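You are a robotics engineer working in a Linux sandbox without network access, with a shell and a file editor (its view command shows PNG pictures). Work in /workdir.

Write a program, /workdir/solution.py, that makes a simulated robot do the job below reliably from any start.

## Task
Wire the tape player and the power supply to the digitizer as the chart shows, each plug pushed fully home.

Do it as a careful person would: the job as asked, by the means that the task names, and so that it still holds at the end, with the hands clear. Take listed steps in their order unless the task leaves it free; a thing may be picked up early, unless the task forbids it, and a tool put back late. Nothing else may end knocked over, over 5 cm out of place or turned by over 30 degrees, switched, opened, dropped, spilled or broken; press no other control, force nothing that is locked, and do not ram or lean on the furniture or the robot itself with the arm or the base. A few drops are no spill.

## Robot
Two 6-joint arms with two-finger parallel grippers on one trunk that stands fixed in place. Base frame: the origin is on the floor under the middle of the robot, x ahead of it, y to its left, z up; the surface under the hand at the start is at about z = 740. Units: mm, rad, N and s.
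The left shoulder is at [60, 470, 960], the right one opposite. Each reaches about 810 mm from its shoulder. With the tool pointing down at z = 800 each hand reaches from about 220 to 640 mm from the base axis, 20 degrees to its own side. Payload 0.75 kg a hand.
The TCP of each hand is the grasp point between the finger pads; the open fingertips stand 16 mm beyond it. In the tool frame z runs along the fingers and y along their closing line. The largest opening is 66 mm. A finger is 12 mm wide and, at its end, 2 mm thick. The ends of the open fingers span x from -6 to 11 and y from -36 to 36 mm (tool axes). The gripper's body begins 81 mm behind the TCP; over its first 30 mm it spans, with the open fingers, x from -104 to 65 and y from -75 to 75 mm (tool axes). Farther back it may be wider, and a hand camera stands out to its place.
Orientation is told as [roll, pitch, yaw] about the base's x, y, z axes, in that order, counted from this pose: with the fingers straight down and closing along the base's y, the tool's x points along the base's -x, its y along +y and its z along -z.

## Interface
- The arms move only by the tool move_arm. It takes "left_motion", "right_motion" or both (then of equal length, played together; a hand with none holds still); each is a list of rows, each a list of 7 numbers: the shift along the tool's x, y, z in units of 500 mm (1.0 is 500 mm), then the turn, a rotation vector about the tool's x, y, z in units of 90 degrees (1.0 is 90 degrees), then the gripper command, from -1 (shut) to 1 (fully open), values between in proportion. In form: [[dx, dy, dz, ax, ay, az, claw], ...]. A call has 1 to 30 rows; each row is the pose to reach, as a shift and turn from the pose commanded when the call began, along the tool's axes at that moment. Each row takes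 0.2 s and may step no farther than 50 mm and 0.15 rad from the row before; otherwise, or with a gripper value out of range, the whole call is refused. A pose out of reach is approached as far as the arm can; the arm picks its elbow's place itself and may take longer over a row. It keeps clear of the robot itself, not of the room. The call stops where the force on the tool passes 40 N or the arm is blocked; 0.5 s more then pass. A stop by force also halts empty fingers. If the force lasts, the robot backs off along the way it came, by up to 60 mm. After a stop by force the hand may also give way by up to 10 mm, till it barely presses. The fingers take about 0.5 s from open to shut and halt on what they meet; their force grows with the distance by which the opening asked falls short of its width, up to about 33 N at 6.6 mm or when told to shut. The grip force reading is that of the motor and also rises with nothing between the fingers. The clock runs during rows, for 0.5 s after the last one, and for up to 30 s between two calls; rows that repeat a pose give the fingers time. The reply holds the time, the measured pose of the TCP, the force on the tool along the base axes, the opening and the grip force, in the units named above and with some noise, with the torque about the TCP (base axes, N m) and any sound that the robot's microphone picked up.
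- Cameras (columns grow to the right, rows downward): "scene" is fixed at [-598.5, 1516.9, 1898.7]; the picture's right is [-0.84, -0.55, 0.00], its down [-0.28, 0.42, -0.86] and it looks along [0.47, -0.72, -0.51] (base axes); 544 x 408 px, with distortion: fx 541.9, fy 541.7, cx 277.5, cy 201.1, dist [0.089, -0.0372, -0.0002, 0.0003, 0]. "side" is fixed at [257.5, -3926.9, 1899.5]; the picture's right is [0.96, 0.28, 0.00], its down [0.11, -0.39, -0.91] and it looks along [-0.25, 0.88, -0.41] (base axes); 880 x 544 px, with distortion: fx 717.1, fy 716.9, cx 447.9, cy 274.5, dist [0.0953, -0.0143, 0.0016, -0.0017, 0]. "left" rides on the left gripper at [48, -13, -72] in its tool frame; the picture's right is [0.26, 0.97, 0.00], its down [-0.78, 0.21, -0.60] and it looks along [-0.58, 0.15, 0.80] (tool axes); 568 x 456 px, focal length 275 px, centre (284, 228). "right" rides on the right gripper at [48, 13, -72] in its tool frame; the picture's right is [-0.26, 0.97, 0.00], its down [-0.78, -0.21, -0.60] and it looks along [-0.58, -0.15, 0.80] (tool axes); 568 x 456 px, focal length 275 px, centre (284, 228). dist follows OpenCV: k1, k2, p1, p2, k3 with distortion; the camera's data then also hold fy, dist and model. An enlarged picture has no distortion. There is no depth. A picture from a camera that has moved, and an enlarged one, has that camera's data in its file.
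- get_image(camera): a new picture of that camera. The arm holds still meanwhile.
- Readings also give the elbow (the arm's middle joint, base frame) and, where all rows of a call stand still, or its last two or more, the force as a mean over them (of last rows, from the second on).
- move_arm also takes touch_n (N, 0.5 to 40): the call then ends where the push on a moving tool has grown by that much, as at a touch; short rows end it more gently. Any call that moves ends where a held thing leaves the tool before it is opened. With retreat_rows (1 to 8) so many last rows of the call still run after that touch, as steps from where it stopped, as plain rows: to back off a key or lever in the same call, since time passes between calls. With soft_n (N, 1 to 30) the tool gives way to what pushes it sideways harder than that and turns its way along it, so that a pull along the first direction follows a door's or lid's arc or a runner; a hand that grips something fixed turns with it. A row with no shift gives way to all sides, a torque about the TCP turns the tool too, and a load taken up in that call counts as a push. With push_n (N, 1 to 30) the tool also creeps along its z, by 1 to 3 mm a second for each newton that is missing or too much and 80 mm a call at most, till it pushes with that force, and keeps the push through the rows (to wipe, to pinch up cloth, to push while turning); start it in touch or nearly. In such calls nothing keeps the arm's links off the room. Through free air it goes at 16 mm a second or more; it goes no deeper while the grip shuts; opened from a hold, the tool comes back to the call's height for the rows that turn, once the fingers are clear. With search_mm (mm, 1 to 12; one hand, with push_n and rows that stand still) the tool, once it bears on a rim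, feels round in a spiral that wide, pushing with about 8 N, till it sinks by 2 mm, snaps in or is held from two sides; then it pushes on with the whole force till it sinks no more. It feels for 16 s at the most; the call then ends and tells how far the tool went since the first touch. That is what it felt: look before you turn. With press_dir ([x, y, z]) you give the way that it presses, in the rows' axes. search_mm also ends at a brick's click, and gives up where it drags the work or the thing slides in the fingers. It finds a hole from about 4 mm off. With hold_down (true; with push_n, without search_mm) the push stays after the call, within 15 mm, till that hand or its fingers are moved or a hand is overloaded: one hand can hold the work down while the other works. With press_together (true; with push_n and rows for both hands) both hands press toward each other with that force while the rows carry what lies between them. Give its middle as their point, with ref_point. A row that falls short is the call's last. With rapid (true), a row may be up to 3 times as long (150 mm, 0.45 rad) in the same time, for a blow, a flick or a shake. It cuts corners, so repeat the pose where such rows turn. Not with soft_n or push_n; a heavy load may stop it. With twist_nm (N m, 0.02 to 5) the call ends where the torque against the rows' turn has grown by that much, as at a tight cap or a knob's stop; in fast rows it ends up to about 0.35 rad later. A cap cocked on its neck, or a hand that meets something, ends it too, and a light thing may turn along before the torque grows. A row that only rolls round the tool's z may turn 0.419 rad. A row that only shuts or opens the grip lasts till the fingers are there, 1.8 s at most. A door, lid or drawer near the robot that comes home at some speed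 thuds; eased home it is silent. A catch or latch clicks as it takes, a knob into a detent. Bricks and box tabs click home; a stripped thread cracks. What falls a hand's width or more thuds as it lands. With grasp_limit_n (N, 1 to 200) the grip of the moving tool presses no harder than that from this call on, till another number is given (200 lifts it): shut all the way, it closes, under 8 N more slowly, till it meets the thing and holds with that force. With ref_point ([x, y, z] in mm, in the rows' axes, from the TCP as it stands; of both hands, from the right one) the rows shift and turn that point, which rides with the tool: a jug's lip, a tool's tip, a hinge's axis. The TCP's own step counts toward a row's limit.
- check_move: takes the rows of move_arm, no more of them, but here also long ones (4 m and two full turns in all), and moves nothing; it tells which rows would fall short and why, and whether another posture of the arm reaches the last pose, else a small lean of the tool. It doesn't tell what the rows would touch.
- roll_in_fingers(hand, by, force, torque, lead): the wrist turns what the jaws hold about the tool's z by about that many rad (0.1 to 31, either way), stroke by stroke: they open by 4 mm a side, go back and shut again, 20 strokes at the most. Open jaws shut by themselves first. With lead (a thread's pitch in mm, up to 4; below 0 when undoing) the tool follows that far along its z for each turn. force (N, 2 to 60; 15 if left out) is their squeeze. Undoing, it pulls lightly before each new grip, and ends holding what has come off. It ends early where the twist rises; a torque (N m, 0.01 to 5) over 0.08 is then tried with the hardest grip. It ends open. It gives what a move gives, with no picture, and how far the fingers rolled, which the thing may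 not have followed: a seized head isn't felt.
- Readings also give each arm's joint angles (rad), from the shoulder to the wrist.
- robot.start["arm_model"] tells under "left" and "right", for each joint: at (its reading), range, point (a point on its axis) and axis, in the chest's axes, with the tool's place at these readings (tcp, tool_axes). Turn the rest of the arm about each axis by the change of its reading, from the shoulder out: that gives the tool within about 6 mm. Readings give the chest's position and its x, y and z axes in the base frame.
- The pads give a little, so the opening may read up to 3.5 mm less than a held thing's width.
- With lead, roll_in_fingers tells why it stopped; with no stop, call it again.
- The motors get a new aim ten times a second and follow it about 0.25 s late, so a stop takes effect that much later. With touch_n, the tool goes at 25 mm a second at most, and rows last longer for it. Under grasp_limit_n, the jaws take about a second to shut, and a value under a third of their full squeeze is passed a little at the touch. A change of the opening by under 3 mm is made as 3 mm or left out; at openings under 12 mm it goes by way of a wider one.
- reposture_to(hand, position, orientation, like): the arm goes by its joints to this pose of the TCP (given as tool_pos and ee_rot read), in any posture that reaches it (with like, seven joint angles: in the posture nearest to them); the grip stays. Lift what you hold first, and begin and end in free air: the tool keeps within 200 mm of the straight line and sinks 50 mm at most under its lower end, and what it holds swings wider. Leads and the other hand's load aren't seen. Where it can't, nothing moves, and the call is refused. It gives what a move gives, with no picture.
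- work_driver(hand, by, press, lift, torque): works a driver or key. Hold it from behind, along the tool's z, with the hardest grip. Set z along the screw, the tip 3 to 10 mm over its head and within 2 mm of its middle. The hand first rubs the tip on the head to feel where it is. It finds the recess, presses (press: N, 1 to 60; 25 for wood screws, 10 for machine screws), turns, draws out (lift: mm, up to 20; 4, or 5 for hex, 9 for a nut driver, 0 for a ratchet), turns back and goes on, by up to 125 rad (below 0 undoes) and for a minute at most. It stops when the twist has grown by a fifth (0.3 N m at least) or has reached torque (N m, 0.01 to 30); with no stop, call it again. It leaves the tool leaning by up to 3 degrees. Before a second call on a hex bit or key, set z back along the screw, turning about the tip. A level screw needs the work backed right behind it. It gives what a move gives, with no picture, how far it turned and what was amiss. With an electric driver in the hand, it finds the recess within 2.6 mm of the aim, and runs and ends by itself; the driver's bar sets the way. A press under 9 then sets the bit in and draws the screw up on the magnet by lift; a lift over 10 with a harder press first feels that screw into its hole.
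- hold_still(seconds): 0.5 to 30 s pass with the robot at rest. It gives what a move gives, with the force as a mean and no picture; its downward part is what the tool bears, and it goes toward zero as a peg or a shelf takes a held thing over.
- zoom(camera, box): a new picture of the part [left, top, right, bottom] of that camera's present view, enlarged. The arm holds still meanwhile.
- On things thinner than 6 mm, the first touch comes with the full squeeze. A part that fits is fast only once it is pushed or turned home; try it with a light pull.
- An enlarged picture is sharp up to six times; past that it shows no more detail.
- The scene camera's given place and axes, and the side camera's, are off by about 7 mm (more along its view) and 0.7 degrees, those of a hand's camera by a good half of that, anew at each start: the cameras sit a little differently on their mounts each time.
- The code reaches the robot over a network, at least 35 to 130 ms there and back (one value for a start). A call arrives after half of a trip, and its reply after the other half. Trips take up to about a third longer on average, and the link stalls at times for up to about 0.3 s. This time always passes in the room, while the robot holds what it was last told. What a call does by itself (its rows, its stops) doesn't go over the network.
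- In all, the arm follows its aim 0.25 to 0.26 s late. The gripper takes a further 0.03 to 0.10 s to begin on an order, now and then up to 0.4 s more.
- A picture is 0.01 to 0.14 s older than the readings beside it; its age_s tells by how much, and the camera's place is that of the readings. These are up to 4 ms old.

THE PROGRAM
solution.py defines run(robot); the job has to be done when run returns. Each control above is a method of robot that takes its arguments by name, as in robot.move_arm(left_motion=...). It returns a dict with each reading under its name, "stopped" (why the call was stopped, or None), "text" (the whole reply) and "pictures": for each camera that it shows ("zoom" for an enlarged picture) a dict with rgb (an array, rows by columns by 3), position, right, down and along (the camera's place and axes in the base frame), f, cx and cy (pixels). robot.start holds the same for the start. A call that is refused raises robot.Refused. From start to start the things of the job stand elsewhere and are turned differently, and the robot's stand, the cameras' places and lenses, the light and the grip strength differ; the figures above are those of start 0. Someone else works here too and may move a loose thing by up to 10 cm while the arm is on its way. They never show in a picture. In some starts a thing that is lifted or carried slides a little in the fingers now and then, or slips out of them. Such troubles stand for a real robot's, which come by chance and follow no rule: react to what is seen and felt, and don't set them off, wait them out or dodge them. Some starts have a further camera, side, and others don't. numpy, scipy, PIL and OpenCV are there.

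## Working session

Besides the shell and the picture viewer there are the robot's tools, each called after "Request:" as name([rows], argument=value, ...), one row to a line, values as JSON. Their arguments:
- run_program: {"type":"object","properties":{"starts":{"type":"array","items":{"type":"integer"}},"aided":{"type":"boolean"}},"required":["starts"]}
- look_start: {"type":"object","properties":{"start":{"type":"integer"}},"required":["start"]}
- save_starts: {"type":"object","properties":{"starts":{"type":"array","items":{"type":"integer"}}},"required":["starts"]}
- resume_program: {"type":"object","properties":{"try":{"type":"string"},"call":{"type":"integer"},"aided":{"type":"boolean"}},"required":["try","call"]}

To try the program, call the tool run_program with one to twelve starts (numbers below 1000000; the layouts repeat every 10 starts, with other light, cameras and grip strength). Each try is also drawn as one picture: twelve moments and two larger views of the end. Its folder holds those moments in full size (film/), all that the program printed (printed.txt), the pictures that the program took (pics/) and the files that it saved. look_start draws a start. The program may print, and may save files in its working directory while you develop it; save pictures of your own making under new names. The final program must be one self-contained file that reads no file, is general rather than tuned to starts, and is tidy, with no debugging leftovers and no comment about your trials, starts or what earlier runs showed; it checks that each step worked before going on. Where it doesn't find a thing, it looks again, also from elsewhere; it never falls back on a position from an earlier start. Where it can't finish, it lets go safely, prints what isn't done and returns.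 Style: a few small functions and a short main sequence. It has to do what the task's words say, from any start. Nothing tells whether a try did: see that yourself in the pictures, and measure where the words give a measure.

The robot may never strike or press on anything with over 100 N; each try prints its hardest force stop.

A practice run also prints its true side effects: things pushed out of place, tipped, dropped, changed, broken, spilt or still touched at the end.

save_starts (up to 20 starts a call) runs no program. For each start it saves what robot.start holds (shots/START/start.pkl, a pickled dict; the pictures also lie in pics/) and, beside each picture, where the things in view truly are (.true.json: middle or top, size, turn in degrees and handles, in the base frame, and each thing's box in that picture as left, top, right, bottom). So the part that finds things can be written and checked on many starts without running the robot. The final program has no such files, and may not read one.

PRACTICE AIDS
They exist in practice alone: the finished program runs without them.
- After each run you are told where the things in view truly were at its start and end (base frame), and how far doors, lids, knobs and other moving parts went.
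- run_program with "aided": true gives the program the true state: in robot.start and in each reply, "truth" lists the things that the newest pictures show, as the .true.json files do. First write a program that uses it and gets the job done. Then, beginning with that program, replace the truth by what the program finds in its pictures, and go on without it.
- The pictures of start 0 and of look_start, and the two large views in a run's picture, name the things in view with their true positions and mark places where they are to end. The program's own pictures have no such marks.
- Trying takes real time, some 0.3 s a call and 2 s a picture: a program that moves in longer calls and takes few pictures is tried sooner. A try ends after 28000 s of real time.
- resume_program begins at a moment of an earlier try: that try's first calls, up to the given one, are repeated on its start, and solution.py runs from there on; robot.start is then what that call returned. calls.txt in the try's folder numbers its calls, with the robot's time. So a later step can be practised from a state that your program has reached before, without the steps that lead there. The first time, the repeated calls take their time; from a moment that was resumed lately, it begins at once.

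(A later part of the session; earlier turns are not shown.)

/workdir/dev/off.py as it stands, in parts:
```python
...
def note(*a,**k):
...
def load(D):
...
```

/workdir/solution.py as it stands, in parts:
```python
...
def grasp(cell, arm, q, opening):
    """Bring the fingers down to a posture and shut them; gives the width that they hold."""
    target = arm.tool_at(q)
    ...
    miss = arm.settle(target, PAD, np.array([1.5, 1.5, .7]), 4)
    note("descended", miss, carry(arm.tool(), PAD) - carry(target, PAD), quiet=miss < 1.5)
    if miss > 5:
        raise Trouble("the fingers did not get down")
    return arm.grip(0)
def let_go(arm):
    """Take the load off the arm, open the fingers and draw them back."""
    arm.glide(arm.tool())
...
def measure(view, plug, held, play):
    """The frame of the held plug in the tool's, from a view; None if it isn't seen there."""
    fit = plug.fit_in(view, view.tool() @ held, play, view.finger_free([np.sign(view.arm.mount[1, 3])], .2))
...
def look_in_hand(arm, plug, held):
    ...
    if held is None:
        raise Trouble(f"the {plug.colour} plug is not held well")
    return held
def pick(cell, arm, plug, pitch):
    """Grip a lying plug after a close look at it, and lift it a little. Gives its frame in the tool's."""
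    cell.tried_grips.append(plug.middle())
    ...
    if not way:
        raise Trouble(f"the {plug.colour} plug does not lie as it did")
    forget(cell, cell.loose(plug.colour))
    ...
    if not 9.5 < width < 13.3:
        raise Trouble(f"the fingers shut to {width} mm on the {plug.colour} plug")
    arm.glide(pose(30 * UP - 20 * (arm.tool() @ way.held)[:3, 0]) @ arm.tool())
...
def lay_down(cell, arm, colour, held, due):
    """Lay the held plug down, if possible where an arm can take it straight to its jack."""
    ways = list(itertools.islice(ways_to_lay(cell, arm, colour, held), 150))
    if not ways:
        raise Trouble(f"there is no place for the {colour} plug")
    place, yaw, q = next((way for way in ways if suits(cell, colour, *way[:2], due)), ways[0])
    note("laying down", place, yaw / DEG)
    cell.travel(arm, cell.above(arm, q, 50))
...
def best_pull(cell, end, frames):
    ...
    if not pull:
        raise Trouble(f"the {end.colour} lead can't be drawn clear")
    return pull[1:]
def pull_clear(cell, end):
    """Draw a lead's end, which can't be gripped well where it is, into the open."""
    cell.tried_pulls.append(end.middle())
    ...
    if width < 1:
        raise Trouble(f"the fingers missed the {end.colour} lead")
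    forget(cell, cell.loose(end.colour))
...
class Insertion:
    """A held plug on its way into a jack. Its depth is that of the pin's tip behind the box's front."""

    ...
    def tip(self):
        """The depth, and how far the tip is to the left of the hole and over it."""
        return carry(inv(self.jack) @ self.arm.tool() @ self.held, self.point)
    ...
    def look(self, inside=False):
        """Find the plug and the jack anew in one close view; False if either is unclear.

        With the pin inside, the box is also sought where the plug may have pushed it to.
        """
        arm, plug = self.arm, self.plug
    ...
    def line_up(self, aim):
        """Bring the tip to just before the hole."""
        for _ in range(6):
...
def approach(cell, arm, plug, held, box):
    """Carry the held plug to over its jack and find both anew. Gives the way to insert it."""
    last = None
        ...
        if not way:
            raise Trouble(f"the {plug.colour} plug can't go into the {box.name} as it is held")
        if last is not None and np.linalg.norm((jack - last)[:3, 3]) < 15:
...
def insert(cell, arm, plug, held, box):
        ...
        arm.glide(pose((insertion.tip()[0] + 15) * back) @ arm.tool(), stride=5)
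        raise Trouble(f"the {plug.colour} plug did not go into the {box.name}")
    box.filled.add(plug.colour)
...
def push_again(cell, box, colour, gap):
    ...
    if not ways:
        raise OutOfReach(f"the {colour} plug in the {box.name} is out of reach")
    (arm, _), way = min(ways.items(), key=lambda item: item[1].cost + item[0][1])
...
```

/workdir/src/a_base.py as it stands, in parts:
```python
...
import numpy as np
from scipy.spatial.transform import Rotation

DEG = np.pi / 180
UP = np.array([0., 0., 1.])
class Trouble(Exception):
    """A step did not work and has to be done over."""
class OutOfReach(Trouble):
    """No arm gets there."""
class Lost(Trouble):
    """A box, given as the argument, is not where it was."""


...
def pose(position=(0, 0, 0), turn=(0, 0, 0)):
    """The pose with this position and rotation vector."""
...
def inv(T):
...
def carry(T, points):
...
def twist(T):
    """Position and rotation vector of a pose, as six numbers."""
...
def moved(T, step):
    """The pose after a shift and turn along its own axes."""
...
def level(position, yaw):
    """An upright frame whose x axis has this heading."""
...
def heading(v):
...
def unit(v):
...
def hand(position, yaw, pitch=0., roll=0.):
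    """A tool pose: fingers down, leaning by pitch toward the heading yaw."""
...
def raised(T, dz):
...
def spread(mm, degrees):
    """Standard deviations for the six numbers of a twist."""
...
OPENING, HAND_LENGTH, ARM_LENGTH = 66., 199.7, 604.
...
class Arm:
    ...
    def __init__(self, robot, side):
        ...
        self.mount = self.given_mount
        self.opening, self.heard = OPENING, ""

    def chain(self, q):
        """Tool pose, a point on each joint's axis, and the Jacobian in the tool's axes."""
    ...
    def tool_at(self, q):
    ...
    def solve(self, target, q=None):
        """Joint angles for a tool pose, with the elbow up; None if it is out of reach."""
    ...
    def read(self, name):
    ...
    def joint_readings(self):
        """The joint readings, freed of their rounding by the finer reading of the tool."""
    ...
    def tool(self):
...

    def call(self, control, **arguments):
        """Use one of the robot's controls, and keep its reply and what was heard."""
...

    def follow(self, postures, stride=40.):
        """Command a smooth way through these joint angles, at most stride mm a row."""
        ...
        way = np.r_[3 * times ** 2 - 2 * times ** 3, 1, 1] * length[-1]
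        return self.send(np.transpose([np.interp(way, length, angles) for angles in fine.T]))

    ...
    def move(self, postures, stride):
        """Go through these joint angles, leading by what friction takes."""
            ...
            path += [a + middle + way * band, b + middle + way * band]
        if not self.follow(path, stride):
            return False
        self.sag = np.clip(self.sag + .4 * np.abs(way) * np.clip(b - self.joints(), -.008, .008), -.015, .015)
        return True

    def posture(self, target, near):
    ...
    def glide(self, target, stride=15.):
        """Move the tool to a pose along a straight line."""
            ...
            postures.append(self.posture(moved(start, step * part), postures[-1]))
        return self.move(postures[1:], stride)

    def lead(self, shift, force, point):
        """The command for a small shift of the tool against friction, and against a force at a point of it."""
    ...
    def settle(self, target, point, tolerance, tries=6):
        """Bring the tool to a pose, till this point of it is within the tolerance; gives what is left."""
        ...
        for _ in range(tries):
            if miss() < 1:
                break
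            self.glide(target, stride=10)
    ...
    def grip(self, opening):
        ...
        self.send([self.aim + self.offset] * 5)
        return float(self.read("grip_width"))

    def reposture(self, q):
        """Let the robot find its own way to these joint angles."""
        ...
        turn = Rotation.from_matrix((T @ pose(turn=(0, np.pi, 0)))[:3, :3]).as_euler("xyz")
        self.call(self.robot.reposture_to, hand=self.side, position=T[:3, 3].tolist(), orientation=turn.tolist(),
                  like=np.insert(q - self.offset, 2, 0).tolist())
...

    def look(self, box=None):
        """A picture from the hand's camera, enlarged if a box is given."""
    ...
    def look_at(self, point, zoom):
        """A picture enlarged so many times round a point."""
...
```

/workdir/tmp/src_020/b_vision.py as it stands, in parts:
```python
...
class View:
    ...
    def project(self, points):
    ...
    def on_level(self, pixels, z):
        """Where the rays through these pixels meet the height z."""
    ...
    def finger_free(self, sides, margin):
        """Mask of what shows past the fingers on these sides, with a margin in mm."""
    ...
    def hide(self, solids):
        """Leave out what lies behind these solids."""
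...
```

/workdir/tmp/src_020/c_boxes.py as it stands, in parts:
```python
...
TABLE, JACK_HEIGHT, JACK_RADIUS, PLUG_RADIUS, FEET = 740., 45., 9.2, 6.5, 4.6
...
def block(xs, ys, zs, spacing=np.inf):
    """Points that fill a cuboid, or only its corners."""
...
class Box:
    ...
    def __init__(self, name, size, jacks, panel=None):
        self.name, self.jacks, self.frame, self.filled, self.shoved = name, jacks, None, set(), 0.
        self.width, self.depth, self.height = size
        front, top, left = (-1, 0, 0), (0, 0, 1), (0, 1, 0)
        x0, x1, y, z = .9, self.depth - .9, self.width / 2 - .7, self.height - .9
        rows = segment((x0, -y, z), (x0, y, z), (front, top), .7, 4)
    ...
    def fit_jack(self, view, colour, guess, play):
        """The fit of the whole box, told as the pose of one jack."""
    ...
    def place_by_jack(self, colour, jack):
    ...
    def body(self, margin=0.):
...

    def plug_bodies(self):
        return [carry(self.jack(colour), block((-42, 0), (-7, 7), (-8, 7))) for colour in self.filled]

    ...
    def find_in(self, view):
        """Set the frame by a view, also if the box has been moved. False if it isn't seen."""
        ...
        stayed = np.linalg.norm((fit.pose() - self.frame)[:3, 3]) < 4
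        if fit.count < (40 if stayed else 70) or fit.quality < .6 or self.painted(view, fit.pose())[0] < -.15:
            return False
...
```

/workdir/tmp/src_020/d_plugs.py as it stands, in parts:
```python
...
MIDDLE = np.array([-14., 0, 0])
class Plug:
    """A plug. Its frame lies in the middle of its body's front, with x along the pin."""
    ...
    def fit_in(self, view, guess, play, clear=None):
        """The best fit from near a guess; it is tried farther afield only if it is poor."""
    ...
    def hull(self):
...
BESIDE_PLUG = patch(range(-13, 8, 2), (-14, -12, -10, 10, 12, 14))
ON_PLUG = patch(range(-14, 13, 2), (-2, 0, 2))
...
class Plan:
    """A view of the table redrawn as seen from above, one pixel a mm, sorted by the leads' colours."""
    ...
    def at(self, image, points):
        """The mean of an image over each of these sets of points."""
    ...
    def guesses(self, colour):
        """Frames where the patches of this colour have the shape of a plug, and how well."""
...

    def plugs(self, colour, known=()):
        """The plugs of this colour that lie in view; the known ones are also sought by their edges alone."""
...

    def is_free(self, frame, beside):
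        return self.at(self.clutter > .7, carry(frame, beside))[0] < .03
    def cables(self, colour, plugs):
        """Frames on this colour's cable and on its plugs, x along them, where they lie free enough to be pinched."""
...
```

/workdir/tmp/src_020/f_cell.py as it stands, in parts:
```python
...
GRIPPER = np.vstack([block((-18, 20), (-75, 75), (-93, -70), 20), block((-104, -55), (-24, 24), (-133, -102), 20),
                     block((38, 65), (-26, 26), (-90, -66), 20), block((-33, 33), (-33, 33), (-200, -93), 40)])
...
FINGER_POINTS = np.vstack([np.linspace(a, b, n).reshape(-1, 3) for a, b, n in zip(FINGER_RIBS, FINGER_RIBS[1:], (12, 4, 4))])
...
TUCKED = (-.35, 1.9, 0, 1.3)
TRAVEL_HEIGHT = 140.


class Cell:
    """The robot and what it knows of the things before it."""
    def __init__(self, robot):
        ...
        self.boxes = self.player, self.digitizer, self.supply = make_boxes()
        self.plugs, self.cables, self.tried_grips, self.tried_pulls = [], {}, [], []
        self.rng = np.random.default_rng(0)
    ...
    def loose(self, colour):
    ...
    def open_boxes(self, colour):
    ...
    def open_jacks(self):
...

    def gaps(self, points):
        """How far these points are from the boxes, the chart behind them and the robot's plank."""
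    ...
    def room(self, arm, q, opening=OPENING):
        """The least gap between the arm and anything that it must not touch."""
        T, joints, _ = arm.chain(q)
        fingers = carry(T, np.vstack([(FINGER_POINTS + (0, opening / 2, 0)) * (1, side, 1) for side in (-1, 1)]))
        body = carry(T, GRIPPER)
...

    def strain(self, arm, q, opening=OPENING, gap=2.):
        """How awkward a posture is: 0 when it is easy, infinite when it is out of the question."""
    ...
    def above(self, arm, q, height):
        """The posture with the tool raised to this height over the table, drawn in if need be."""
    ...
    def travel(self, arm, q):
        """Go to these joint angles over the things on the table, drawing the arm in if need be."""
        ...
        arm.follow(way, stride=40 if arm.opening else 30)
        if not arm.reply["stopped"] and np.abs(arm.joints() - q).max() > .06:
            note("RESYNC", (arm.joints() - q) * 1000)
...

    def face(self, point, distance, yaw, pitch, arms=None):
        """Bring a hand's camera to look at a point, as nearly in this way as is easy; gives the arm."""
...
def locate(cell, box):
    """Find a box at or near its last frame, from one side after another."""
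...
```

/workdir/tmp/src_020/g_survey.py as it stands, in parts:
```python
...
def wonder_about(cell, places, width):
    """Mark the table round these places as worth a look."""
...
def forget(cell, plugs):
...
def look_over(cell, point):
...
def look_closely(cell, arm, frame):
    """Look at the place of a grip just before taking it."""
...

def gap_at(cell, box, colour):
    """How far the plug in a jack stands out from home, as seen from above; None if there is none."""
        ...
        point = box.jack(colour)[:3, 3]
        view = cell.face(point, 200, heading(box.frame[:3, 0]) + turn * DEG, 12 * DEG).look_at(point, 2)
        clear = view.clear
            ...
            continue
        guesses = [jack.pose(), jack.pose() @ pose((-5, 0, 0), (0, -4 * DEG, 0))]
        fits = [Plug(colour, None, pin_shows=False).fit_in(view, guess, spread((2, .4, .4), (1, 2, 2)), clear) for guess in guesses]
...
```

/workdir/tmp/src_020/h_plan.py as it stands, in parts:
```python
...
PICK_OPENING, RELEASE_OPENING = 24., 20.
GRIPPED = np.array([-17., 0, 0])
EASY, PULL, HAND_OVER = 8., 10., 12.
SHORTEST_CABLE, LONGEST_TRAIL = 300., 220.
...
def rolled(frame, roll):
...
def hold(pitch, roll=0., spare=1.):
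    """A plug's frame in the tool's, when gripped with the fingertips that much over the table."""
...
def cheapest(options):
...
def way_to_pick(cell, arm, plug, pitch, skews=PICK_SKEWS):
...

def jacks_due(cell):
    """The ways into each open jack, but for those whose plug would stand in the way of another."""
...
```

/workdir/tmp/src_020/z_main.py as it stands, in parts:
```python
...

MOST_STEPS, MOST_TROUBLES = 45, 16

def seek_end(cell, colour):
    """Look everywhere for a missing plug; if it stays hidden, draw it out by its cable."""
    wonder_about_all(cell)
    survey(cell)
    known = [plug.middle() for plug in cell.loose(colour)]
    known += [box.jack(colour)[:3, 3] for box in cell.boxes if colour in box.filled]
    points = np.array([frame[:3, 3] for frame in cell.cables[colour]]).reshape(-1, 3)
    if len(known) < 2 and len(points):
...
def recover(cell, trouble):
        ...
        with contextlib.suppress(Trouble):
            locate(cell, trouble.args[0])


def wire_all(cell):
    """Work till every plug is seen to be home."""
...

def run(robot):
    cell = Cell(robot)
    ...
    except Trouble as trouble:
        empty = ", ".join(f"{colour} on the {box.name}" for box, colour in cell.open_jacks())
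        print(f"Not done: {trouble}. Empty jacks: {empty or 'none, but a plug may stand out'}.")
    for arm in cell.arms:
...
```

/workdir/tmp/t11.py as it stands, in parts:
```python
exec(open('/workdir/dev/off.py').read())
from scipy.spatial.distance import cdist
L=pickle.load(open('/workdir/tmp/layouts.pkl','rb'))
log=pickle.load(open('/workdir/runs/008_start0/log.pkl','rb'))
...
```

```bash
cd /workdir && for r in runs/01[0-4]*; do echo -n "$r: "; grep -h " gap" $r/notes.txt | sed -E 's/^\[[0-9]+\] gap:? (tape player|power supply|digitizer|box unclear) ?//' | awk '{printf "%s:%s/%s/%s%s ", substr($1,1,1),$3,$4,$5,$6=="["?$7:$6}'; echo; done | cut -c1-420
```

```text
runs/010_start17: 
runs/010_start3: 
runs/011_start0: 
runs/012_start0: 
runs/013_start0: w:0.81/83/0.97[-0.2 y:0.65/88/1.02.5 b:0.8/84/0.98[-0.2 r:0.88/78/0.91[-0.3 y:0.86/83/0.97[-0.4 
runs/013_start3: 
runs/013_start9: 
runs/014_start0: r:0.81/83/0.970.2 w:0.83/83/0.97[-0.6 b:0.83/74/0.86[-0.1 b:0.91/73/0.850.1 w:0.96/84/0.98[-0.4 r:0.96/78/0.91[-0.2 y:0.93/86/1.0[-0.6 y:0.94/86/0.98[-4.8 r:0.92/84/0.98[-0.2 w:0.87/85/0.99[-0.5 y:0.92/85/0.99[-0.5 y:0.93/84/0.97[-4.9 r:0.97/78/0.91[-0.3 w:0.9/84/0.98[-0.6 y:0.91/85/0.99[-0.5 y:0.9/83/0.95[-5.2 r:0.9/76/0.88[-0.2 w:0.91/85/0.99[-0.7 y:0.92/86/1.0[-0.5 y:0.89/83/0.95[-0.1 w:0.94/82/0.
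runs/014_start1: b:0.88/63/0.73[-5.3 w:0.84/73/0.85[-0.4 b:0.85/76/0.880.1 w:0.92/83/0.97[-0.4 r:0.99/81/0.94[-0.2 r:0.83/77/0.90.3 3:// y:0.89/77/0.9[-9.1 
runs/014_start3: b:0.82/57/0.66[-5.8 y:0.93/84/0.95[-1.2 y:0.88/69/0.78[-0.7 r:0.78/73/0.85[-0.9 7:// w:0.88/73/0.85[-5. b:0.85/45/0.52[-5.9 b:0.94/47/0.54[-5.4 5:// r:0.78/80/0.9[-7.2 
runs/014_start7: r:0.81/80/0.93[-0.7 b:0.76/23/0.271.7 b:0.9/31/0.361.5 b:0.85/23/0.27[-5. b:0.88/72/0.84[-5.1 r:0.96/78/0.91[-0.2 w:0.97/83/0.97[-0.4 4:// y:0.86/14/0.162.3 y:0.84/11/0.132.3 y:0.91/77/0.9[-0.6 w:0.9/88/1.0[-0.9 6:// y:0.95/12/0.142.3 y:0.8/15/0.172.4 b:0.76/80/0.930.3 
runs/014_start9: w:0.91/81/0.92[-1.5 w:0.95/76/0.88[-0.7 r:0.83/81/0.940.2 b:0.77/77/0.90.4 r:0.99/78/0.91[-0.3 y:0.94/85/0.98[-5.8 y:0.86/75/0.87[-0.7 b:0.93/32/0.371.6 b:0.81/29/0.331.4 b:0.74/28/0.33[-4.8 b:0.86/31/0.36[-5.9 b:0.94/22/0.73[-5.6 grep: runs/010_start17/notes.txt: No such file or directory
grep: runs/010_start3/notes.txt: No such file or directory
grep: runs/011_start0/notes.txt: No such file or directory
grep: runs/012_start0/notes.txt: No such file or directory
```

```bash
cd /workdir && rm -rf tmp/src_029 && cp -r src tmp/src_029 && python3 - <<'E'
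import re
def sub(f,a,b,n=1):
    s=open(f).read(); assert s.count(a)>=1,(f,a); assert n!=1 or s.count(a)==1,(f,a,s.count(a)); open(f,'w').write(s.replace(a,b))
def between(f,a,b,new):
    s=open(f).read(); i=s.index(a); j=s.index(b,i) if b else len(s); open(f,'w').write(s[:i]+new+s[j:])

A='src/a_base.py'
sub(A,"from scipy.spatial.transform","from scipy.spatial.distance import cdist\nfrom scipy.spatial.transform")
sub(A,'''    """A box, given as the argument, is not where it was."""
''','''    """A box is not where it was."""

    def __init__(self, box):
        super().__init__(f"the {box.name} is not where it was")
        self.box = box
''')
sub(A,'self.opening, self.heard = OPENING, ""','self.opening, self.heard, self.astray = OPENING, "", False')
between(A,'    def call(self','    def follow(','''    def call(self, control, aim, **arguments):
        """Use a control that sends the joints to this aim, and keep its reply and what was heard."""
        try:
            self.reply = control(**arguments)
        except self.robot.Refused as refusal:
            raise Trouble(refusal) from None
        self.heard += self.reply.get("heard", "")
        self.aim, self.astray = aim, self.astray or "out of reach" in self.reply["text"]
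        if self.reply["stopped"]:
            self.aim = self.joint_readings()
            raise Trouble(self.reply["stopped"])

    def send(self, path):
        """Command these joint angles, a row each."""
        units = np.r_[[500] * 3, [np.pi / 2] * 3]
        for i in range(0, len(path), 30):
            start, aims = inv(self.tool_at(self.aim)), np.array(path[i:i + 30]) - self.offset
            rows = [[*twist(start @ self.tool_at(q)) / units, 2 * self.opening / OPENING - 1] for q in aims]
            self.call(self.robot.move_arm, aims[-1], **{f"{self.side}_motion": np.array(rows).tolist()})

''')
sub(A,"        return self.send(np.transpose(","        self.send(np.transpose(")
sub(A,'''        if not self.follow(path, stride):
            return False
        self.sag = np.clip(self.sag + .4 * np.abs(way) * np.clip(b - self.joints(), -.008, .008), -.015, .015)
        return True
''','''        self.follow(path, stride)
        self.sag = np.clip(self.sag + .4 * np.abs(way) * np.clip(b - self.joints(), -.008, .008), -.015, .015)
''')
sub(A,"        return self.move(postures[1:], stride)","        self.move(postures[1:], stride)")
sub(A,"            if miss() < 1:\n","            if miss() < 1 or self.astray:\n")
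between(A,'        self.call(self.robot.reposture_to','    def look(self','''        self.call(self.robot.reposture_to, q - self.offset, hand=self.side, position=T[:3, 3].tolist(),
                  orientation=turn.tolist(), like=np.insert(q - self.offset, 2, 0).tolist())
        self.astray = False

''')

C='src/c_boxes.py'
sub(C,"(40 if stayed else 70)","(30 if stayed else 70)")
sub(C,"        self.width, self.depth, self.height = size\n","        self.width, self.depth, self.height = size\n        self.light = self.width < 300\n")

D='src/d_plugs.py'
between(D,'    def plugs(self, colour, known=()):','    def is_free(','''    def fit_lying(self, plug):
        """The fit of a plug that lies flat or, if that is poor, with one end up."""
        fits = []
        for tilt in np.array([0, 20, -15]) * DEG:
            middle = self.view.on_level(self.view.project(plug.middle()), self.height + 20 * abs(tilt))
            guess = level(middle, heading(plug.frame[:3, 0])) @ pose(turn=(0, tilt, 0)) @ pose(-MIDDLE)
            fits.append(plug.fit_in(self.view, guess, spread((3, 2, 2), (1, 5, 6))))
            if fits[-1].quality > .8 or not fits[0].count:
                break
        return max(fits, key=lambda fit: fit.count)

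    def resting(self, plug, frame):
        """A fitted frame made level if it nearly is, and set on the table along the line of sight if it nearly touches."""
        tilt = -np.arcsin(frame[2, 0])
        turn = level((0, 0, 0), heading(frame[:3, 0])) @ pose(turn=(0, tilt * (abs(tilt) > 8 * DEG), 0))
        lowest = self.height - PLUG_RADIUS - carry(turn, plug.hull()[:-12] - MIDDLE)[:, 2].min()
        middle = carry(frame, MIDDLE)
        if middle[2] < lowest + 3:
            middle = self.view.on_level(self.view.project(middle), lowest)
        return pose(middle) @ turn @ pose(-MIDDLE)

    def plugs(self, colour, known=()):
        """The plugs of this colour that lie in view; the known ones are also sought by their edges alone."""
        found = []
        for frame, score in [*self.guesses(colour), *((plug.frame, .6) for plug in known)]:
            plug = Plug(colour, frame)
            if any(np.linalg.norm(plug.middle() - other.middle()) < 14 for other in found):
                continue
            fit = self.fit_lying(plug)
            if fit.count > 35 and fit.quality > max(.55, 1.35 - score):
                plug.frame = self.resting(plug, fit.pose())
                around = level(self.view.on_level(self.view.project(plug.middle()), self.height), heading(plug.frame[:3, 0]))
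                plug.crowded = self.at(self.clutter > .7, carry(around, BESIDE_PLUG))[0] > .04
                plug.covered = plug.crowded and self.at(self.colours[colour] < .4, carry(around, ON_PLUG))[0] > .08
                found.append(plug)
        return found

''')

F='src/f_cell.py'
sub(F,"TRAVEL_HEIGHT = 140.\n",'''TRAVEL_HEIGHT, LINK_RADIUS = 140., 45.


def limbs(arm, q, opening):
    """Points on an arm's fingers, on its gripper and along the middle of its links."""
    T, joints, _ = arm.chain(q)
    fingers = np.vstack([(FINGER_POINTS + (0, opening / 2, 0)) * (1, side, 1) for side in (-1, 1)])
    links = np.vstack([np.linspace(joints[1], joints[2], 6)[2:], np.linspace(joints[2], joints[4], 7)[1:]])
    return carry(T, fingers), carry(T, GRIPPER), links


def apart(these, those):
    """The least gap between the limbs of two arms."""
    radii = (0, 0, LINK_RADIUS)
    return min(cdist(a, b).min() - r - s for a, r in zip(these, radii) for b, s in zip(those, radii))


def rest_posture(arm):
    return arm.solve(hand((270, 470 * np.sign(arm.shoulder[1]), 1080), 0))
''')
between(F,'        T, joints, _ = arm.chain(q)\n        fingers = carry','    def strain(','''        fingers, body, links = limbs(arm, q, opening)
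        return min(self.gaps(np.vstack([fingers, body])).min(), self.gaps(links).min() - LINK_RADIUS,
                   body[:, 2].min() - self.table - 4, links[:, 2].min() - self.table - LINK_RADIUS)

''')
between(F,'        if not arm.reply["stopped"] and np.abs','    def face(','''        if arm.astray or np.abs(arm.joints() - q).max() > .06:
            note("RESYNC", (arm.joints() - q) * 1000)
            arm.reposture(q)
        if np.abs(arm.joints() - q).max() > .12:
            raise Trouble(f"the {arm.side} arm did not get through")

    def park(self, arm):
        rest, arm.opening = rest_posture(arm), OPENING
        if np.abs(arm.joints() - rest).max() > .1:
            self.travel(arm, rest)
            arm.reposture(rest)

    def other(self, arm):
        return self.arms[arm is self.arms[0]]

    def use(self, arm):
        self.park(self.other(arm))
        return arm

''')
sub(F,"self.plugs, self.cables, self.tried_grips, self.tried_pulls = [], {}, [], []","self.plugs, self.cables, self.tried_grips, self.tried_pulls, self.doubts = [], {}, [], [], []")
sub(F,"    def gaps(self, points):",'''    def filled_jacks(self):
        return [(box, colour) for box in self.boxes for colour in box.jacks if colour in box.filled]

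    def gaps(self, points):''')

G='src/g_survey.py'
sub(G,"def gap_at(cell, box, colour):","def gap_at(cell, box, colour, arms=None):")
sub(G,"12 * DEG).look_at(point, 2)","12 * DEG, arms).look_at(point, 2)")
sub(G,"        guesses = [jack.pose(),","        box.place_by_jack(colour, jack.pose())\n        guesses = [jack.pose(),")

H='src/h_plan.py'
sub(H,"def jacks_due(cell):",'''def way_to_steady(cell, arm, q, box, colour):
    """The other arm's postures over a box and just short of pressing on it, while this one is in posture q."""
    helper, busy, options = cell.other(arm), limbs(arm, q, RELEASE_OPENING), []
    for x, y in itertools.product((25, 55), np.linspace(-1, 1, 5) * (box.width / 2 - 18)):
        spot = carry(box.frame, np.array([x, y, box.height + HOVER]))
        for turn, pitch, spin in np.array(list(itertools.product((0, -30, 30), (20, 35, 50, 65), (0, -60, 60)))) * DEG:
            down = helper.solve(hand(spot, heading(spot - helper.shoulder) + turn, pitch) @ pose(-FINGERTIP, UP * spin))
            options.append((cell.strain(helper, down, 0, 0) + abs(y - box.jacks[colour]) / 40 + abs(turn) + abs(spin) / 2, down))
    for cost, down in sorted(options, key=lambda option: option[0]):
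        if cost > 9:
            return None
        over = cell.above(helper, down, box.height + 80)
        way = np.vstack([np.linspace(down, over, 3), np.linspace(over, rest_posture(helper), 8)])
        if (all(apart(busy, limbs(helper, between, 0)) > 40 for between in way)
                and all(cell.room(helper, between, 0) > 20 for between in way[2:])):
            return over, down


def grips_in_jack(cell, box, colour):
    """For each arm that can do so, the best way to grip a plug that is in a jack."""
    box.filled.remove(colour)
    ways = sorted(ways_to_insert(cell, box, colour).items(), key=lambda item: -item[1].cost - item[0][1])
    box.filled.add(colour)
    return {arm: way for (arm, _), way in ways}


def jacks_due(cell):''')
sub(H,"GRIPPED = np.array([-17., 0, 0])\n","GRIPPED, FINGERTIP, HOVER = np.array([-17., 0, 0]), np.array([0, 0, 16.]), 8.\n")
E
cat > src/i_act.py <<'E'


# ---------------------------------------------------------------- handling the plugs

PAD = np.array([3.5, 0, 10])


def grasp(cell, arm, q, opening):
    """Bring the fingers down to a posture and shut them; gives the width that they hold."""
    target = arm.tool_at(q)
    upward = unit(np.cross(np.cross(target[:3, 1], UP), target[:3, 1]))
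    arm.opening = opening
    cell.travel(cell.use(arm), cell.above(arm, q, target[2, 3] - cell.table + 50))
    arm.glide(pose(15 * upward) @ target)
    arm.settle(pose(15 * upward) @ target, PAD, np.array([1.5, 1.5, 3]), 3)
    miss = arm.settle(target, PAD, np.array([1.5, 1.5, .7]), 4)
    note("descended", miss, carry(arm.tool(), PAD) - carry(target, PAD), quiet=miss < 1.5)
    if miss > 6:
        raise Trouble("the fingers did not get down")
    return arm.grip(0)


def let_go(arm):
    """Take the load off the arm, open the fingers and draw them back."""
    arm.glide(arm.tool())
    arm.grip(max(arm.opening, RELEASE_OPENING))
    arm.glide(moved(arm.tool(), (0, 0, -35, 0, 0, 0)))
    arm.opening = OPENING


def measure(view, plug, held, play):
    """The frame of the held plug in the tool's, from a view; None if it isn't seen there."""
    fit = plug.fit_in(view, view.tool() @ held, play, view.finger_free([np.sign(view.arm.mount[1, 3])], .2))
    note("held", view.width, fit.count, fit.quality, twist(inv(view.tool() @ held) @ fit.pose()) / spread(1, 1), fit=fit, quiet=fit.quality > .6)
    return view.arm.mount @ fit.relative if 9.5 < view.width < 13.3 and fit.quality > .4 else None


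def look_in_hand(arm, plug, held):
    view = arm.look_at(carry(arm.tool() @ held, MIDDLE), 2.5)
    held = measure(view, plug, held, spread((2, .7, 1.5), (.5, 4, 1.5)))
    if held is None:
        raise Trouble(f"the {plug.colour} plug is not held well")
    return held


def pick(cell, arm, plug, pitch):
    """Grip a lying plug after a close look at it, and lift it a little. Gives its frame in the tool's."""
    cell.tried_grips.append(plug.middle())
    look_closely(cell, arm, plug.frame)
    fresh = [new for new in cell.loose(plug.colour) if np.linalg.norm(new.middle() - plug.middle()) < 20]
    way = fresh and fresh[0] is not plug and fresh[0].covered <= plug.covered and way_to_pick(cell, arm, fresh[0], pitch)
    if not way:
        raise Trouble(f"the {plug.colour} plug does not lie as it did")
    forget(cell, cell.loose(plug.colour))
    note("pick", way.opening, way.roll / DEG, fresh[0].frame[2, 0], quiet=way.opening < 25 and not way.roll and not fresh[0].frame[2, 0])
    width = grasp(cell, arm, way.q, way.opening)
    if not 9.5 < width < 13.3:
        raise Trouble(f"the fingers shut to {width} mm on the {plug.colour} plug")
    arm.glide(pose(30 * UP - 20 * (arm.tool() @ way.held)[:3, 0] * (1, 1, 0)) @ arm.tool())
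    return way.held


def lay_down(cell, arm, colour, held, due):
    """Lay the held plug down, if possible where an arm can take it straight to its jack."""
    ways = list(itertools.islice(ways_to_lay(cell, arm, colour, held), 150))
    if not ways:
        raise Trouble(f"there is no place for the {colour} plug")
    place, yaw, q = next((way for way in ways if suits(cell, colour, *way[:2], due)), ways[0])
    note("laying down", place, yaw / DEG)
    wonder_about(cell, place, 90)
    cell.travel(arm, cell.above(arm, q, 50))
    arm.glide(arm.tool_at(q))
    let_go(arm)


def best_pull(cell, end, frames):
    pull = cheapest(itertools.islice(ways_to_pull(cell, end, frames), 10))
    if not pull:
        raise Trouble(f"the {end.colour} lead can't be drawn clear")
    return pull[1:]


def drag(arm, shift):
    """Draw what is held over the table, but no farther than it comes along lightly."""
    start = arm.tool()
    for part in np.linspace(0, 1, int(np.linalg.norm(shift) / 15) + 2):
        target = pose(15 * UP + part * shift) @ start
        arm.glide(target)
        if np.linalg.norm((arm.tool() - target)[:3, 3]) > 7:
            note("drag held back", part)
            break
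    arm.glide(raised(arm.tool(), start[2, 3] + 5 - arm.tool()[2, 3]))


def pull_clear(cell, end):
    """Draw a lead's end, which can't be gripped well where it is, into the open."""
    cell.tried_pulls.append(end.middle())
    look_over(cell, end.middle())
    arm, _, _, frame = best_pull(cell, end, cell.cables[end.colour])
    look_closely(cell, arm, frame @ pose(-MIDDLE))
    fresh = [other for other in cell.cables[end.colour] if np.linalg.norm((other - frame)[:3, 3]) < 40]
    arm, grip, shift, frame = best_pull(cell, end, fresh)
    note("PULL", end.colour, end.middle(), arm.side, frame[:3, 3], grip.opening, shift)
    cell.tried_pulls.append(frame[:3, 3])
    width = grasp(cell, arm, grip.q, grip.opening)
    note("pinch", width)
    if width < 1:
        raise Trouble(f"the fingers missed the {end.colour} lead")
    forget(cell, cell.loose(end.colour))
    wonder_about(cell, np.linspace(end.middle(), frame[:3, 3] + shift, 5), 70)
    drag(arm, shift)
    note("pulled", arm.read("grip_width"))
    let_go(arm)


# ---------------------------------------------------------------- plugging in

AIMS = [(0, 0), (0, 1.2), (0, -1.2), (1.2, 0), (-1.2, 0)]
RIM, ENTERED, HOME_GAP = 1.3, 3., 2.
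FIRST_PUSH, MOST_PUSH, HOLDING_FORCE, MOST_SHOVE = 16., 25., 14., 40.
LEANS = (6, 5, 6, 4, 7, 5, 6, 4)


class Insertion:
    """A held plug on its way into a jack. Its depth is that of the pin's tip behind the box's front."""

    def __init__(self, arm, plug, held, box, roll):
        self.arm, self.plug, self.held, self.box, self.roll = arm, plug, held, box, roll
        self.jack, self.point = box.jack(plug.colour), np.array([plug.pin, 0, 0])

    def tip(self):
        """The depth, and how far the tip is to the left of the hole and over it."""
        return carry(inv(self.jack) @ self.arm.tool() @ self.held, self.point)

    def tool_for(self, depth, aim=(0, 0)):
        return rolled(self.jack @ pose((depth - self.plug.pin, *aim)), self.roll) @ inv(self.held)

    def look(self, inside=False):
        """Find the plug and the jack anew in one close view; False if either is unclear.

        With the pin inside, the box is also sought where the plug may have pushed it to.
        """
        arm, plug = self.arm, self.plug
        view = arm.look_at((arm.tool() @ self.held)[:3, 3], 1.9)
        held = measure(view, plug, self.held, spread((.7, .3, .5), (.2, 1, .5)))
        if held is None:
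            return False
        view.hide([carry(view.tool() @ held, plug.hull())] + self.box.plug_bodies(but=plug.colour))
        pushed = [level(carry(view.tool() @ held, np.array([gap, 0, 0])), heading(self.jack[:3, 0])) for gap in (3.5, 0)]
        fits = [self.box.fit_jack(view, plug.colour, guess, spread((2, 1.5, .7), (.2, .2, 1.2)))
                for guess in [self.jack] + pushed * inside]
        fit = max(fits, key=lambda fit: fit.count * fit.quality)
        note("tip", carry(inv(fit.pose()) @ view.tool() @ held, self.point), fit.count, fit.quality, (twist(inv(self.jack) @ fit.pose()) / spread(1, 1))[[0, 1, 2, 5]], fit=fit)
        if fit.quality < .5:
            return False
        self.box.shoved += inside * (inv(self.jack) @ fit.pose())[0, 3]
        self.held, self.jack = held, fit.pose()
        self.box.place_by_jack(plug.colour, self.jack)
        return True

    def push(self, shift, forces):
        """Shift the plug along the jack's axes, pushing it in and leaning on it with these forces, a row each."""
        axes, pin = self.jack[:3, :3], carry(self.held, np.array([3, 0, 0]))
        parts = np.clip(np.arange(len(forces)) / 2 - .5, .001, 1)
        self.arm.send([self.arm.lead(axes @ shift * part, axes @ (push, 0, -lean), pin)
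                       for part, (push, lean) in zip(parts, forces)])

    def line_up(self, aim):
        """Bring the tip to just before the hole."""
        for _ in range(6):
            if self.look():
                depth, *offset = self.tip()
                if -5.5 < depth < -1.3 and np.linalg.norm(np.subtract(offset, aim)) < 1.2:
                    return True
                self.arm.settle(self.tool_for(-3.3, aim), carry(self.held, self.point), .7, 5)
        return False

    def feed(self, aim=(0, 0)):
        """Steer the tip off the rim and slide the pin in as far as it goes lightly. True if it is in."""
        for _ in range(4):
            depth, *offset = self.tip()
            if depth > max(ENTERED, self.plug.pin - 7):
                break
            forward, push = (4 - depth, 2) if depth < -RIM else (1.2, 2) if depth < RIM else (2.5, 6)
            self.push((forward, *np.subtract(aim, offset) * (depth < ENTERED)), [(0, 0)] * 2 + [(push, 0)] * 3)
            if not self.look() or np.linalg.norm(self.tip()[1:]) > 3:
                return False
        return self.tip()[0] > ENTERED and np.linalg.norm(self.tip()[1:]) < 2

    def enter(self):
        """Set the pin into the hole; where it stays on the rim, try a little beside."""
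        for aim in AIMS:
            if not self.line_up(aim):
                return False
            if self.feed(aim):
                return True
            self.arm.glide(self.tool_for(-6, aim), stride=4)
        return False

    def draw_back(self, distance):
        """Pull at the plug, lifting a little, so that a light box that clings to it comes back this far."""
        goal = self.tip()[0] - distance
        for pull in range(3, 14, 2):
            if self.tip()[0] < goal + 2:
                break
            self.push((goal - self.tip()[0], 0, 0), [(0, 0)] + [(-pull, -2)] * 3 + [(0, 0)] * 2)
        self.jack = self.jack @ pose((self.tip()[0] - goal - distance, 0, 0))
        self.box.shoved += self.tip()[0] - goal - distance
        note("drawn back", distance, self.box.shoved)

    def go_home(self, leans):
        """Push in strokes, harder while nothing gives, till the plug is heard to snap or seen to be home.

        Leaning on the plug keeps a light box from sliding; if it slides all the same, it is drawn back.
        """
        push, heard = FIRST_PUSH, len(self.arm.heard)
        for lean in leans:
            shoved, forward = self.box.shoved, max(1, self.plug.pin - 3.5 - self.tip()[0])
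            self.push((forward, 0, 0), [(2, 0), (4, lean / 2), (7, lean), (4 + push / 2, lean), (push, lean),
                                        (push, lean), (6, lean / 2), (4, 0), (4, 0)])
            note("push", push, lean, self.tip()[0], self.tip()[1:])
            seen = self.look(inside=True)
            if "snap" in self.arm.heard[heard:] or seen and self.tip()[0] > self.plug.pin - 1:
                return True
            slid, push = self.box.shoved - shoved, min(push + 3, MOST_PUSH)
            if seen and slid > 3:
                self.draw_back(slid)
                seen, push = self.look(inside=True), FIRST_PUSH
            if not seen or self.box.shoved > MOST_SHOVE or not self.feed():
                break
        return False


@contextlib.contextmanager
def steadied(helper, over, down):
    """Press a box onto the table with a hand's shut fingertips; gives whether they bear on it."""
    top = carry(helper.tool_at(down), FINGERTIP)[2] - HOVER
    try:
        helper.opening = 0
        helper.follow([over])
        helper.glide(helper.tool_at(down))
        for shift, force in ((HOVER + 2, 2), (1, HOLDING_FORCE)):
            helper.send([helper.lead(-shift * UP * part, -force * UP * part, FINGERTIP) for part in (.01, .4, .8, 1, 1)])
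        note("steady", helper.side, carry(helper.tool(), FINGERTIP) - carry(helper.tool_at(down), FINGERTIP) + HOVER * UP, helper.read("force"))
        yield abs(carry(helper.tool(), FINGERTIP)[2] - top) < 7
    finally:
        helper.glide(helper.tool_at(over))
        helper.follow([rest_posture(helper)])
        helper.opening = OPENING


def push_home(cell, insertion, may_pass):
    """Push a plug home whose pin is in the jack, with the other hand holding a light box if it can.

    If the box could be held only with the hands swapped, and that is allowed, the plug is just lodged.
    """
    arm, box, colour = insertion.arm, insertion.box, insertion.plug.colour
    if not box.light:
        return insertion.go_home([0] * 5)
    steady = way_to_steady(cell, arm, arm.joints(), box, colour)
    if steady:
        with steadied(cell.other(arm), *steady) as firm:
            return insertion.go_home([0] * 5 if firm else LEANS)
    swap = may_pass and grips_in_jack(cell, box, colour).get(cell.other(arm))
    if swap and way_to_steady(cell, cell.other(arm), swap.q, box, colour):
        note("swap")
        insertion.push((1, 0, 0), [(4, 0)] + [(8, 0)] * 3)
        return False
    return insertion.go_home(LEANS)


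def approach(cell, arm, plug, held, box):
    """Carry the held plug to over its jack and find both anew. Gives the way to insert it."""
    last = None
    for _ in range(5):
        way, jack = way_to_insert(cell, arm, box, plug.colour, held), box.jack(plug.colour)
        if not way:
            raise Trouble(f"the {plug.colour} plug can't go into the {box.name} as it is held")
        if last is not None and np.linalg.norm((jack - last)[:3, 3]) < 15:
            return way
        last, over = jack, arm.solve(pose(-50 * jack[:3, 0]) @ arm.tool_at(way.q), way.q)
        cell.travel(arm, cell.above(arm, way.q if over is None else over, TRAVEL_HEIGHT))
        held = look_in_hand(arm, plug, held)
        if not box.find_in(arm.look_at(jack[:3, 3], 1.2).hide([carry(arm.tool() @ held, plug.hull())])):
            break
    raise Lost(box)


def insert(cell, arm, plug, held, box):
    """Set the held plug into its jack, push it home and let go of it."""
    way = approach(cell, arm, plug, held, box)
    note("roll", way.roll / DEG)
    insertion, back = Insertion(arm, plug, way.held, box, way.roll), -box.frame[:3, 0]
    try:
        arm.glide(pose(25 * UP + 12 * back) @ insertion.tool_for(-12), stride=25)
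        arm.glide(insertion.tool_for(-12))
        if not insertion.enter():
            raise Trouble(f"the {plug.colour} plug did not go into the {box.name}")
    except Trouble:
        arm.glide(pose(20 * back) @ arm.tool(), stride=5)
        raise
    box.filled.add(plug.colour)
    cell.doubts.append((box, plug.colour))
    if push_home(cell, insertion, may_pass=True):
        cell.doubts.pop()
    let_go(arm)


def wire(cell, due, plug, arm, pitch, box):
    """Take a plug to a box. With no box, or if it won't go in, it is laid where it can be taken from."""
    note("JOB", plug.colour, plug.middle(), arm.side, pitch / DEG, box and box.name)
    held = pick(cell, arm, plug, pitch)
    try:
        if box:
            insert(cell, arm, plug, look_in_hand(arm, plug, held), box)
    finally:
        if not box or plug.colour not in box.filled:
            wonder_about(cell, arm.tool()[:3, 3], 150)
            if arm.read("grip_width") > 1:
                lay_down(cell, arm, plug.colour, held, due)


def push_again(cell, box, colour):
    """Grip a plug that stands out of its jack, with an arm that the other can help, and push it home."""
    grips = grips_in_jack(cell, box, colour)
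    if not grips:
        raise OutOfReach(f"the {colour} plug in the {box.name} is out of reach")
    arm = min(grips, key=lambda arm: grips[arm].cost + 20 * (box.light and not way_to_steady(cell, arm, grips[arm].q, box, colour)))
    note("AGAIN", colour, box.name, arm.side)
    gap, way = gap_at(cell, box, colour, [arm]), grips[arm]
    if gap is None:
        raise Trouble(f"the {colour} plug was not seen in the {box.name}")
    plug = Plug(colour, rolled(box.jack(colour), way.roll) @ pose((-gap, 0, 0)))
    grasp(cell, arm, arm.posture(plug.frame @ inv(way.held), way.q), PICK_OPENING)
    insertion = Insertion(arm, plug, look_in_hand(arm, plug, way.held), box, way.roll)
    if insertion.look() and insertion.feed():
        push_home(cell, insertion, may_pass=False)
    let_go(arm)


def check_seat(cell, box, colour):
    """Look at a plug in a jack; one that stands out is pushed again, one that is gone is sought anew."""
    gap = gap_at(cell, box, colour)
    if gap is not None and gap > HOME_GAP:
        return push_again(cell, box, colour)
    cell.doubts.remove((box, colour))
    if gap is None:
        box.filled.remove(colour)
        wonder_about(cell, box.jack(colour)[:3, 3], 200)
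E
python3 - <<'E'
def sub(f,a,b):
    s=open(f).read(); assert s.count(a)==1,(f,a,s.count(a)); open(f,'w').write(s.replace(a,b))
def between(f,a,b,new):
    s=open(f).read(); i=s.index(a); j=s.index(b,i) if b else len(s); open(f,'w').write(s[:i]+new+s[j:])
import os; os.chdir('/workdir')
sub('src/c_boxes.py','''    def plug_bodies(self):
        return [carry(self.jack(colour), block((-42, 0), (-7, 7), (-8, 7))) for colour in self.filled]''','''    def plug_bodies(self, but=None):
        return [carry(self.jack(colour), block((-42, 0), (-7, 7), (-8, 7))) for colour in self.filled - {but}]''')
Z='src/z_main.py'
sub(Z,'''    """Look everywhere for a missing plug; if it stays hidden, draw it out by its cable."""
''','''    """Look everywhere for a missing plug; if it stays hidden, draw it out by its cable."""
    for box in cell.open_boxes(colour):
        if gap_at(cell, box, colour) is not None:
            box.filled.add(colour)
            return cell.doubts.append((box, colour))
''')
sub(Z,"locate(cell, trouble.args[0])","locate(cell, trouble.box)")
between(Z,'def wire_all(cell):','def run(robot):','''def advance(cell):
    """Take the next step. After the last one, and after a plug was heard to pop out, all seats are in doubt."""
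    if cell.doubts:
        return check_seat(cell, *cell.doubts[0])
    try:
        next_step(cell)
    finally:
        if not cell.open_jacks() or any("pop" in arm.heard for arm in cell.arms):
            cell.doubts += [jack for jack in cell.filled_jacks() if jack not in cell.doubts]
        for arm in cell.arms:
            arm.heard = ""


def wire_all(cell):
    """Work till every plug is seen to be home."""
    troubles = 0
    for _ in range(MOST_STEPS):
        if not cell.open_jacks() and not cell.doubts:
            return
        try:
            advance(cell)
        except Trouble as trouble:
            note("TROUBLE", trouble)
            troubles += 1
            recover(cell, trouble)
            if troubles >= MOST_TROUBLES:
                break
    raise Trouble("too many steps went wrong")


''')
sub(Z,"MOST_STEPS, MOST_TROUBLES = 45, 16","MOST_STEPS, MOST_TROUBLES = 70, 18")
sub(Z,'''        empty = ", ".join(f"{colour} on the {box.name}" for box, colour in cell.open_jacks())
        print(f"Not done: {trouble}. Empty jacks: {empty or 'none, but a plug may stand out'}.")''','''        undone = ", ".join(f"{colour} on the {box.name}" for box, colour in cell.open_jacks() + cell.doubts)
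        print(f"Not done: {trouble}. Empty or not seen to be home: {undone}.")''')
E
cat > tmp/t17.py <<'E'
exec(open('/workdir/dev/off.py').read())
L=pickle.load(open('/workdir/tmp/layouts.pkl','rb'))
log=pickle.load(open('/workdir/runs/008_start0/log.pkl','rb'))
for s,T in L.items():
    cell=Cell(types.SimpleNamespace(start=log[0][2])); t0=time.time()
    for b in cell.boxes:
        t=[t for t in T if t['name']==b.name][0]; b.frame=level((*t['centre'][:2],740),(t['yaw']+90)*DEG)@pose((-b.depth/2,0,0))
    out=''
    for box,colour in [(cell.digitizer,c) for c in cell.digitizer.jacks]+[(cell.supply,'black')]:
        box.filled={colour}; out+=f' | {box.name[0]}{colour[0]}'
        for arm,w in grips_in_jack(cell,box,colour).items():
            o=way_to_steady(cell,arm,w.q,box,colour); h=cell.other(arm)
            out+=f' {arm.side[0]}{w.cost:.0f}:'+('-' if not o else '(%d,%d)'%tuple(carry(inv(box.frame)@h.tool_at(o[1]),FINGERTIP)[:2].round()))
        box.filled=set()
    print(s,out,round(time.time()-t0),flush=True)
E
python3 tmp/t17.py; cat > tmp/t16.py <<'E'
exec(open('/workdir/dev/off.py').read())
D='/workdir/runs/020_start8'; log=pickle.load(open(D+'/log.pkl','rb'))
for i in (780,871,889,894,1010,1090):
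    cell,v=at(D,i,log); plan=Plan(v,cell.table,cell.boxes)
    print(i,[(t['centre'],t['tilt']) for t in log[i][2]['truth'] if t['name']=='white plug'],[(carry(p.frame,np.array([-12,0,0])).round(),round(np.arcsin(p.frame[2,0])/DEG),p.crowded,p.covered) for p in plan.plugs('white',cell.loose('white'))])
E
python3 tmp/t16.py
```

```text
0  | dy r0:- l0:(55,-51) | dw l1:(55,-102) r0:(55,102) | dr l1:(55,-51) r0:(55,51) | db l6:(55,-102) r0:(25,51) | pb r1:- 6
1  | dy l0:(55,0) r0:- | dw l1:(55,-51) r0:- | dr l4:(55,-51) r0:(25,102) | db r0:(25,51) | pb r1:- 4
2  | dy l1:(55,51) r0:- | dw l1:(25,0) r0:- | dr l1:(55,-51) r0:(25,102) | db l4:(55,-102) r0:(25,51) | pb r0:- 5
3  | dy l1:(55,51) r1:- | dw l1:(55,0) r0:- | dr l1:(55,-51) r0:(25,102) | db l1:(25,-102) r0:(25,51) | pb l3:(55,0) r0:- 7
4  | dy l1:(55,51) r0:- | dw l1:(25,0) r0:- | dr l2:(55,-51) r0:(25,102) | db l5:(55,-102) r0:(25,51) | pb r1:- 5
5  | dy l2:(55,51) r1:- | dw l1:(55,0) r0:- | dr l2:(55,0) r0:- | db l3:(55,-102) r0:- | pb r0:- 5
6  | dy l1:(55,0) r0:- | dw l2:(55,-51) r0:(55,102) | dr l4:(55,-51) r0:(25,102) | db r0:(25,51) | pb r0:- 4
7  | dy r0:- l0:(55,0) | dw l1:(25,-51) r0:(55,102) | dr l3:(55,-51) r0:(25,102) | db r0:(25,51) | pb r1:- 4
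8  | dy r0:- | dw r0:- | dr r0:- | db r0:- | pb r1:- 0
9  | dy r0:- l0:(55,0) | dw l1:(55,0) r0:- | dr l2:(55,-51) r0:(25,102) | db r0:(25,51) | pb r1:- 4
780 [([448.0, -224.0, 747.0], 90), ([310.0, -157.0, 752.0], 64)] [(array([ 314., -156.,  752.]), -27, np.True_, np.False_)]
871 [([445.0, -217.0, 747.0], 90), ([364.0, -168.0, 753.0], 62)] [(array([ 368., -168.,  752.]), -28, np.False_, np.False_), (array([ 449., -217.,  746.]), 0, np.True_, np.True_)]
889 [([445.0, -217.0, 747.0], 90), ([331.0, -179.0, 754.0], 61)] [(array([ 335., -178.,  753.]), -30, np.True_, np.False_), (array([ 449., -217.,  746.]), 0, np.True_, np.True_)]
894 [([445.0, -217.0, 747.0], 90), ([331.0, -179.0, 754.0], 61)] [(array([ 335., -178.,  753.]), -30, np.True_, np.False_), (array([ 449., -217.,  746.]), 0, np.True_, np.True_)]
1010 [([496.0, 26.0, 747.0], 90), ([326.0, -191.0, 754.0], 60)] [(array([ 330., -191.,  753.]), -31, np.True_, np.False_)]
1090 [([375.0, -139.0, 747.0], 90), ([324.0, -196.0, 755.0], 58)] [(array([ 328., -195.,  754.]), -32, np.True_, np.False_), (array([ 379., -138.,  746.]), 0, np.True_, np.True_)]
```

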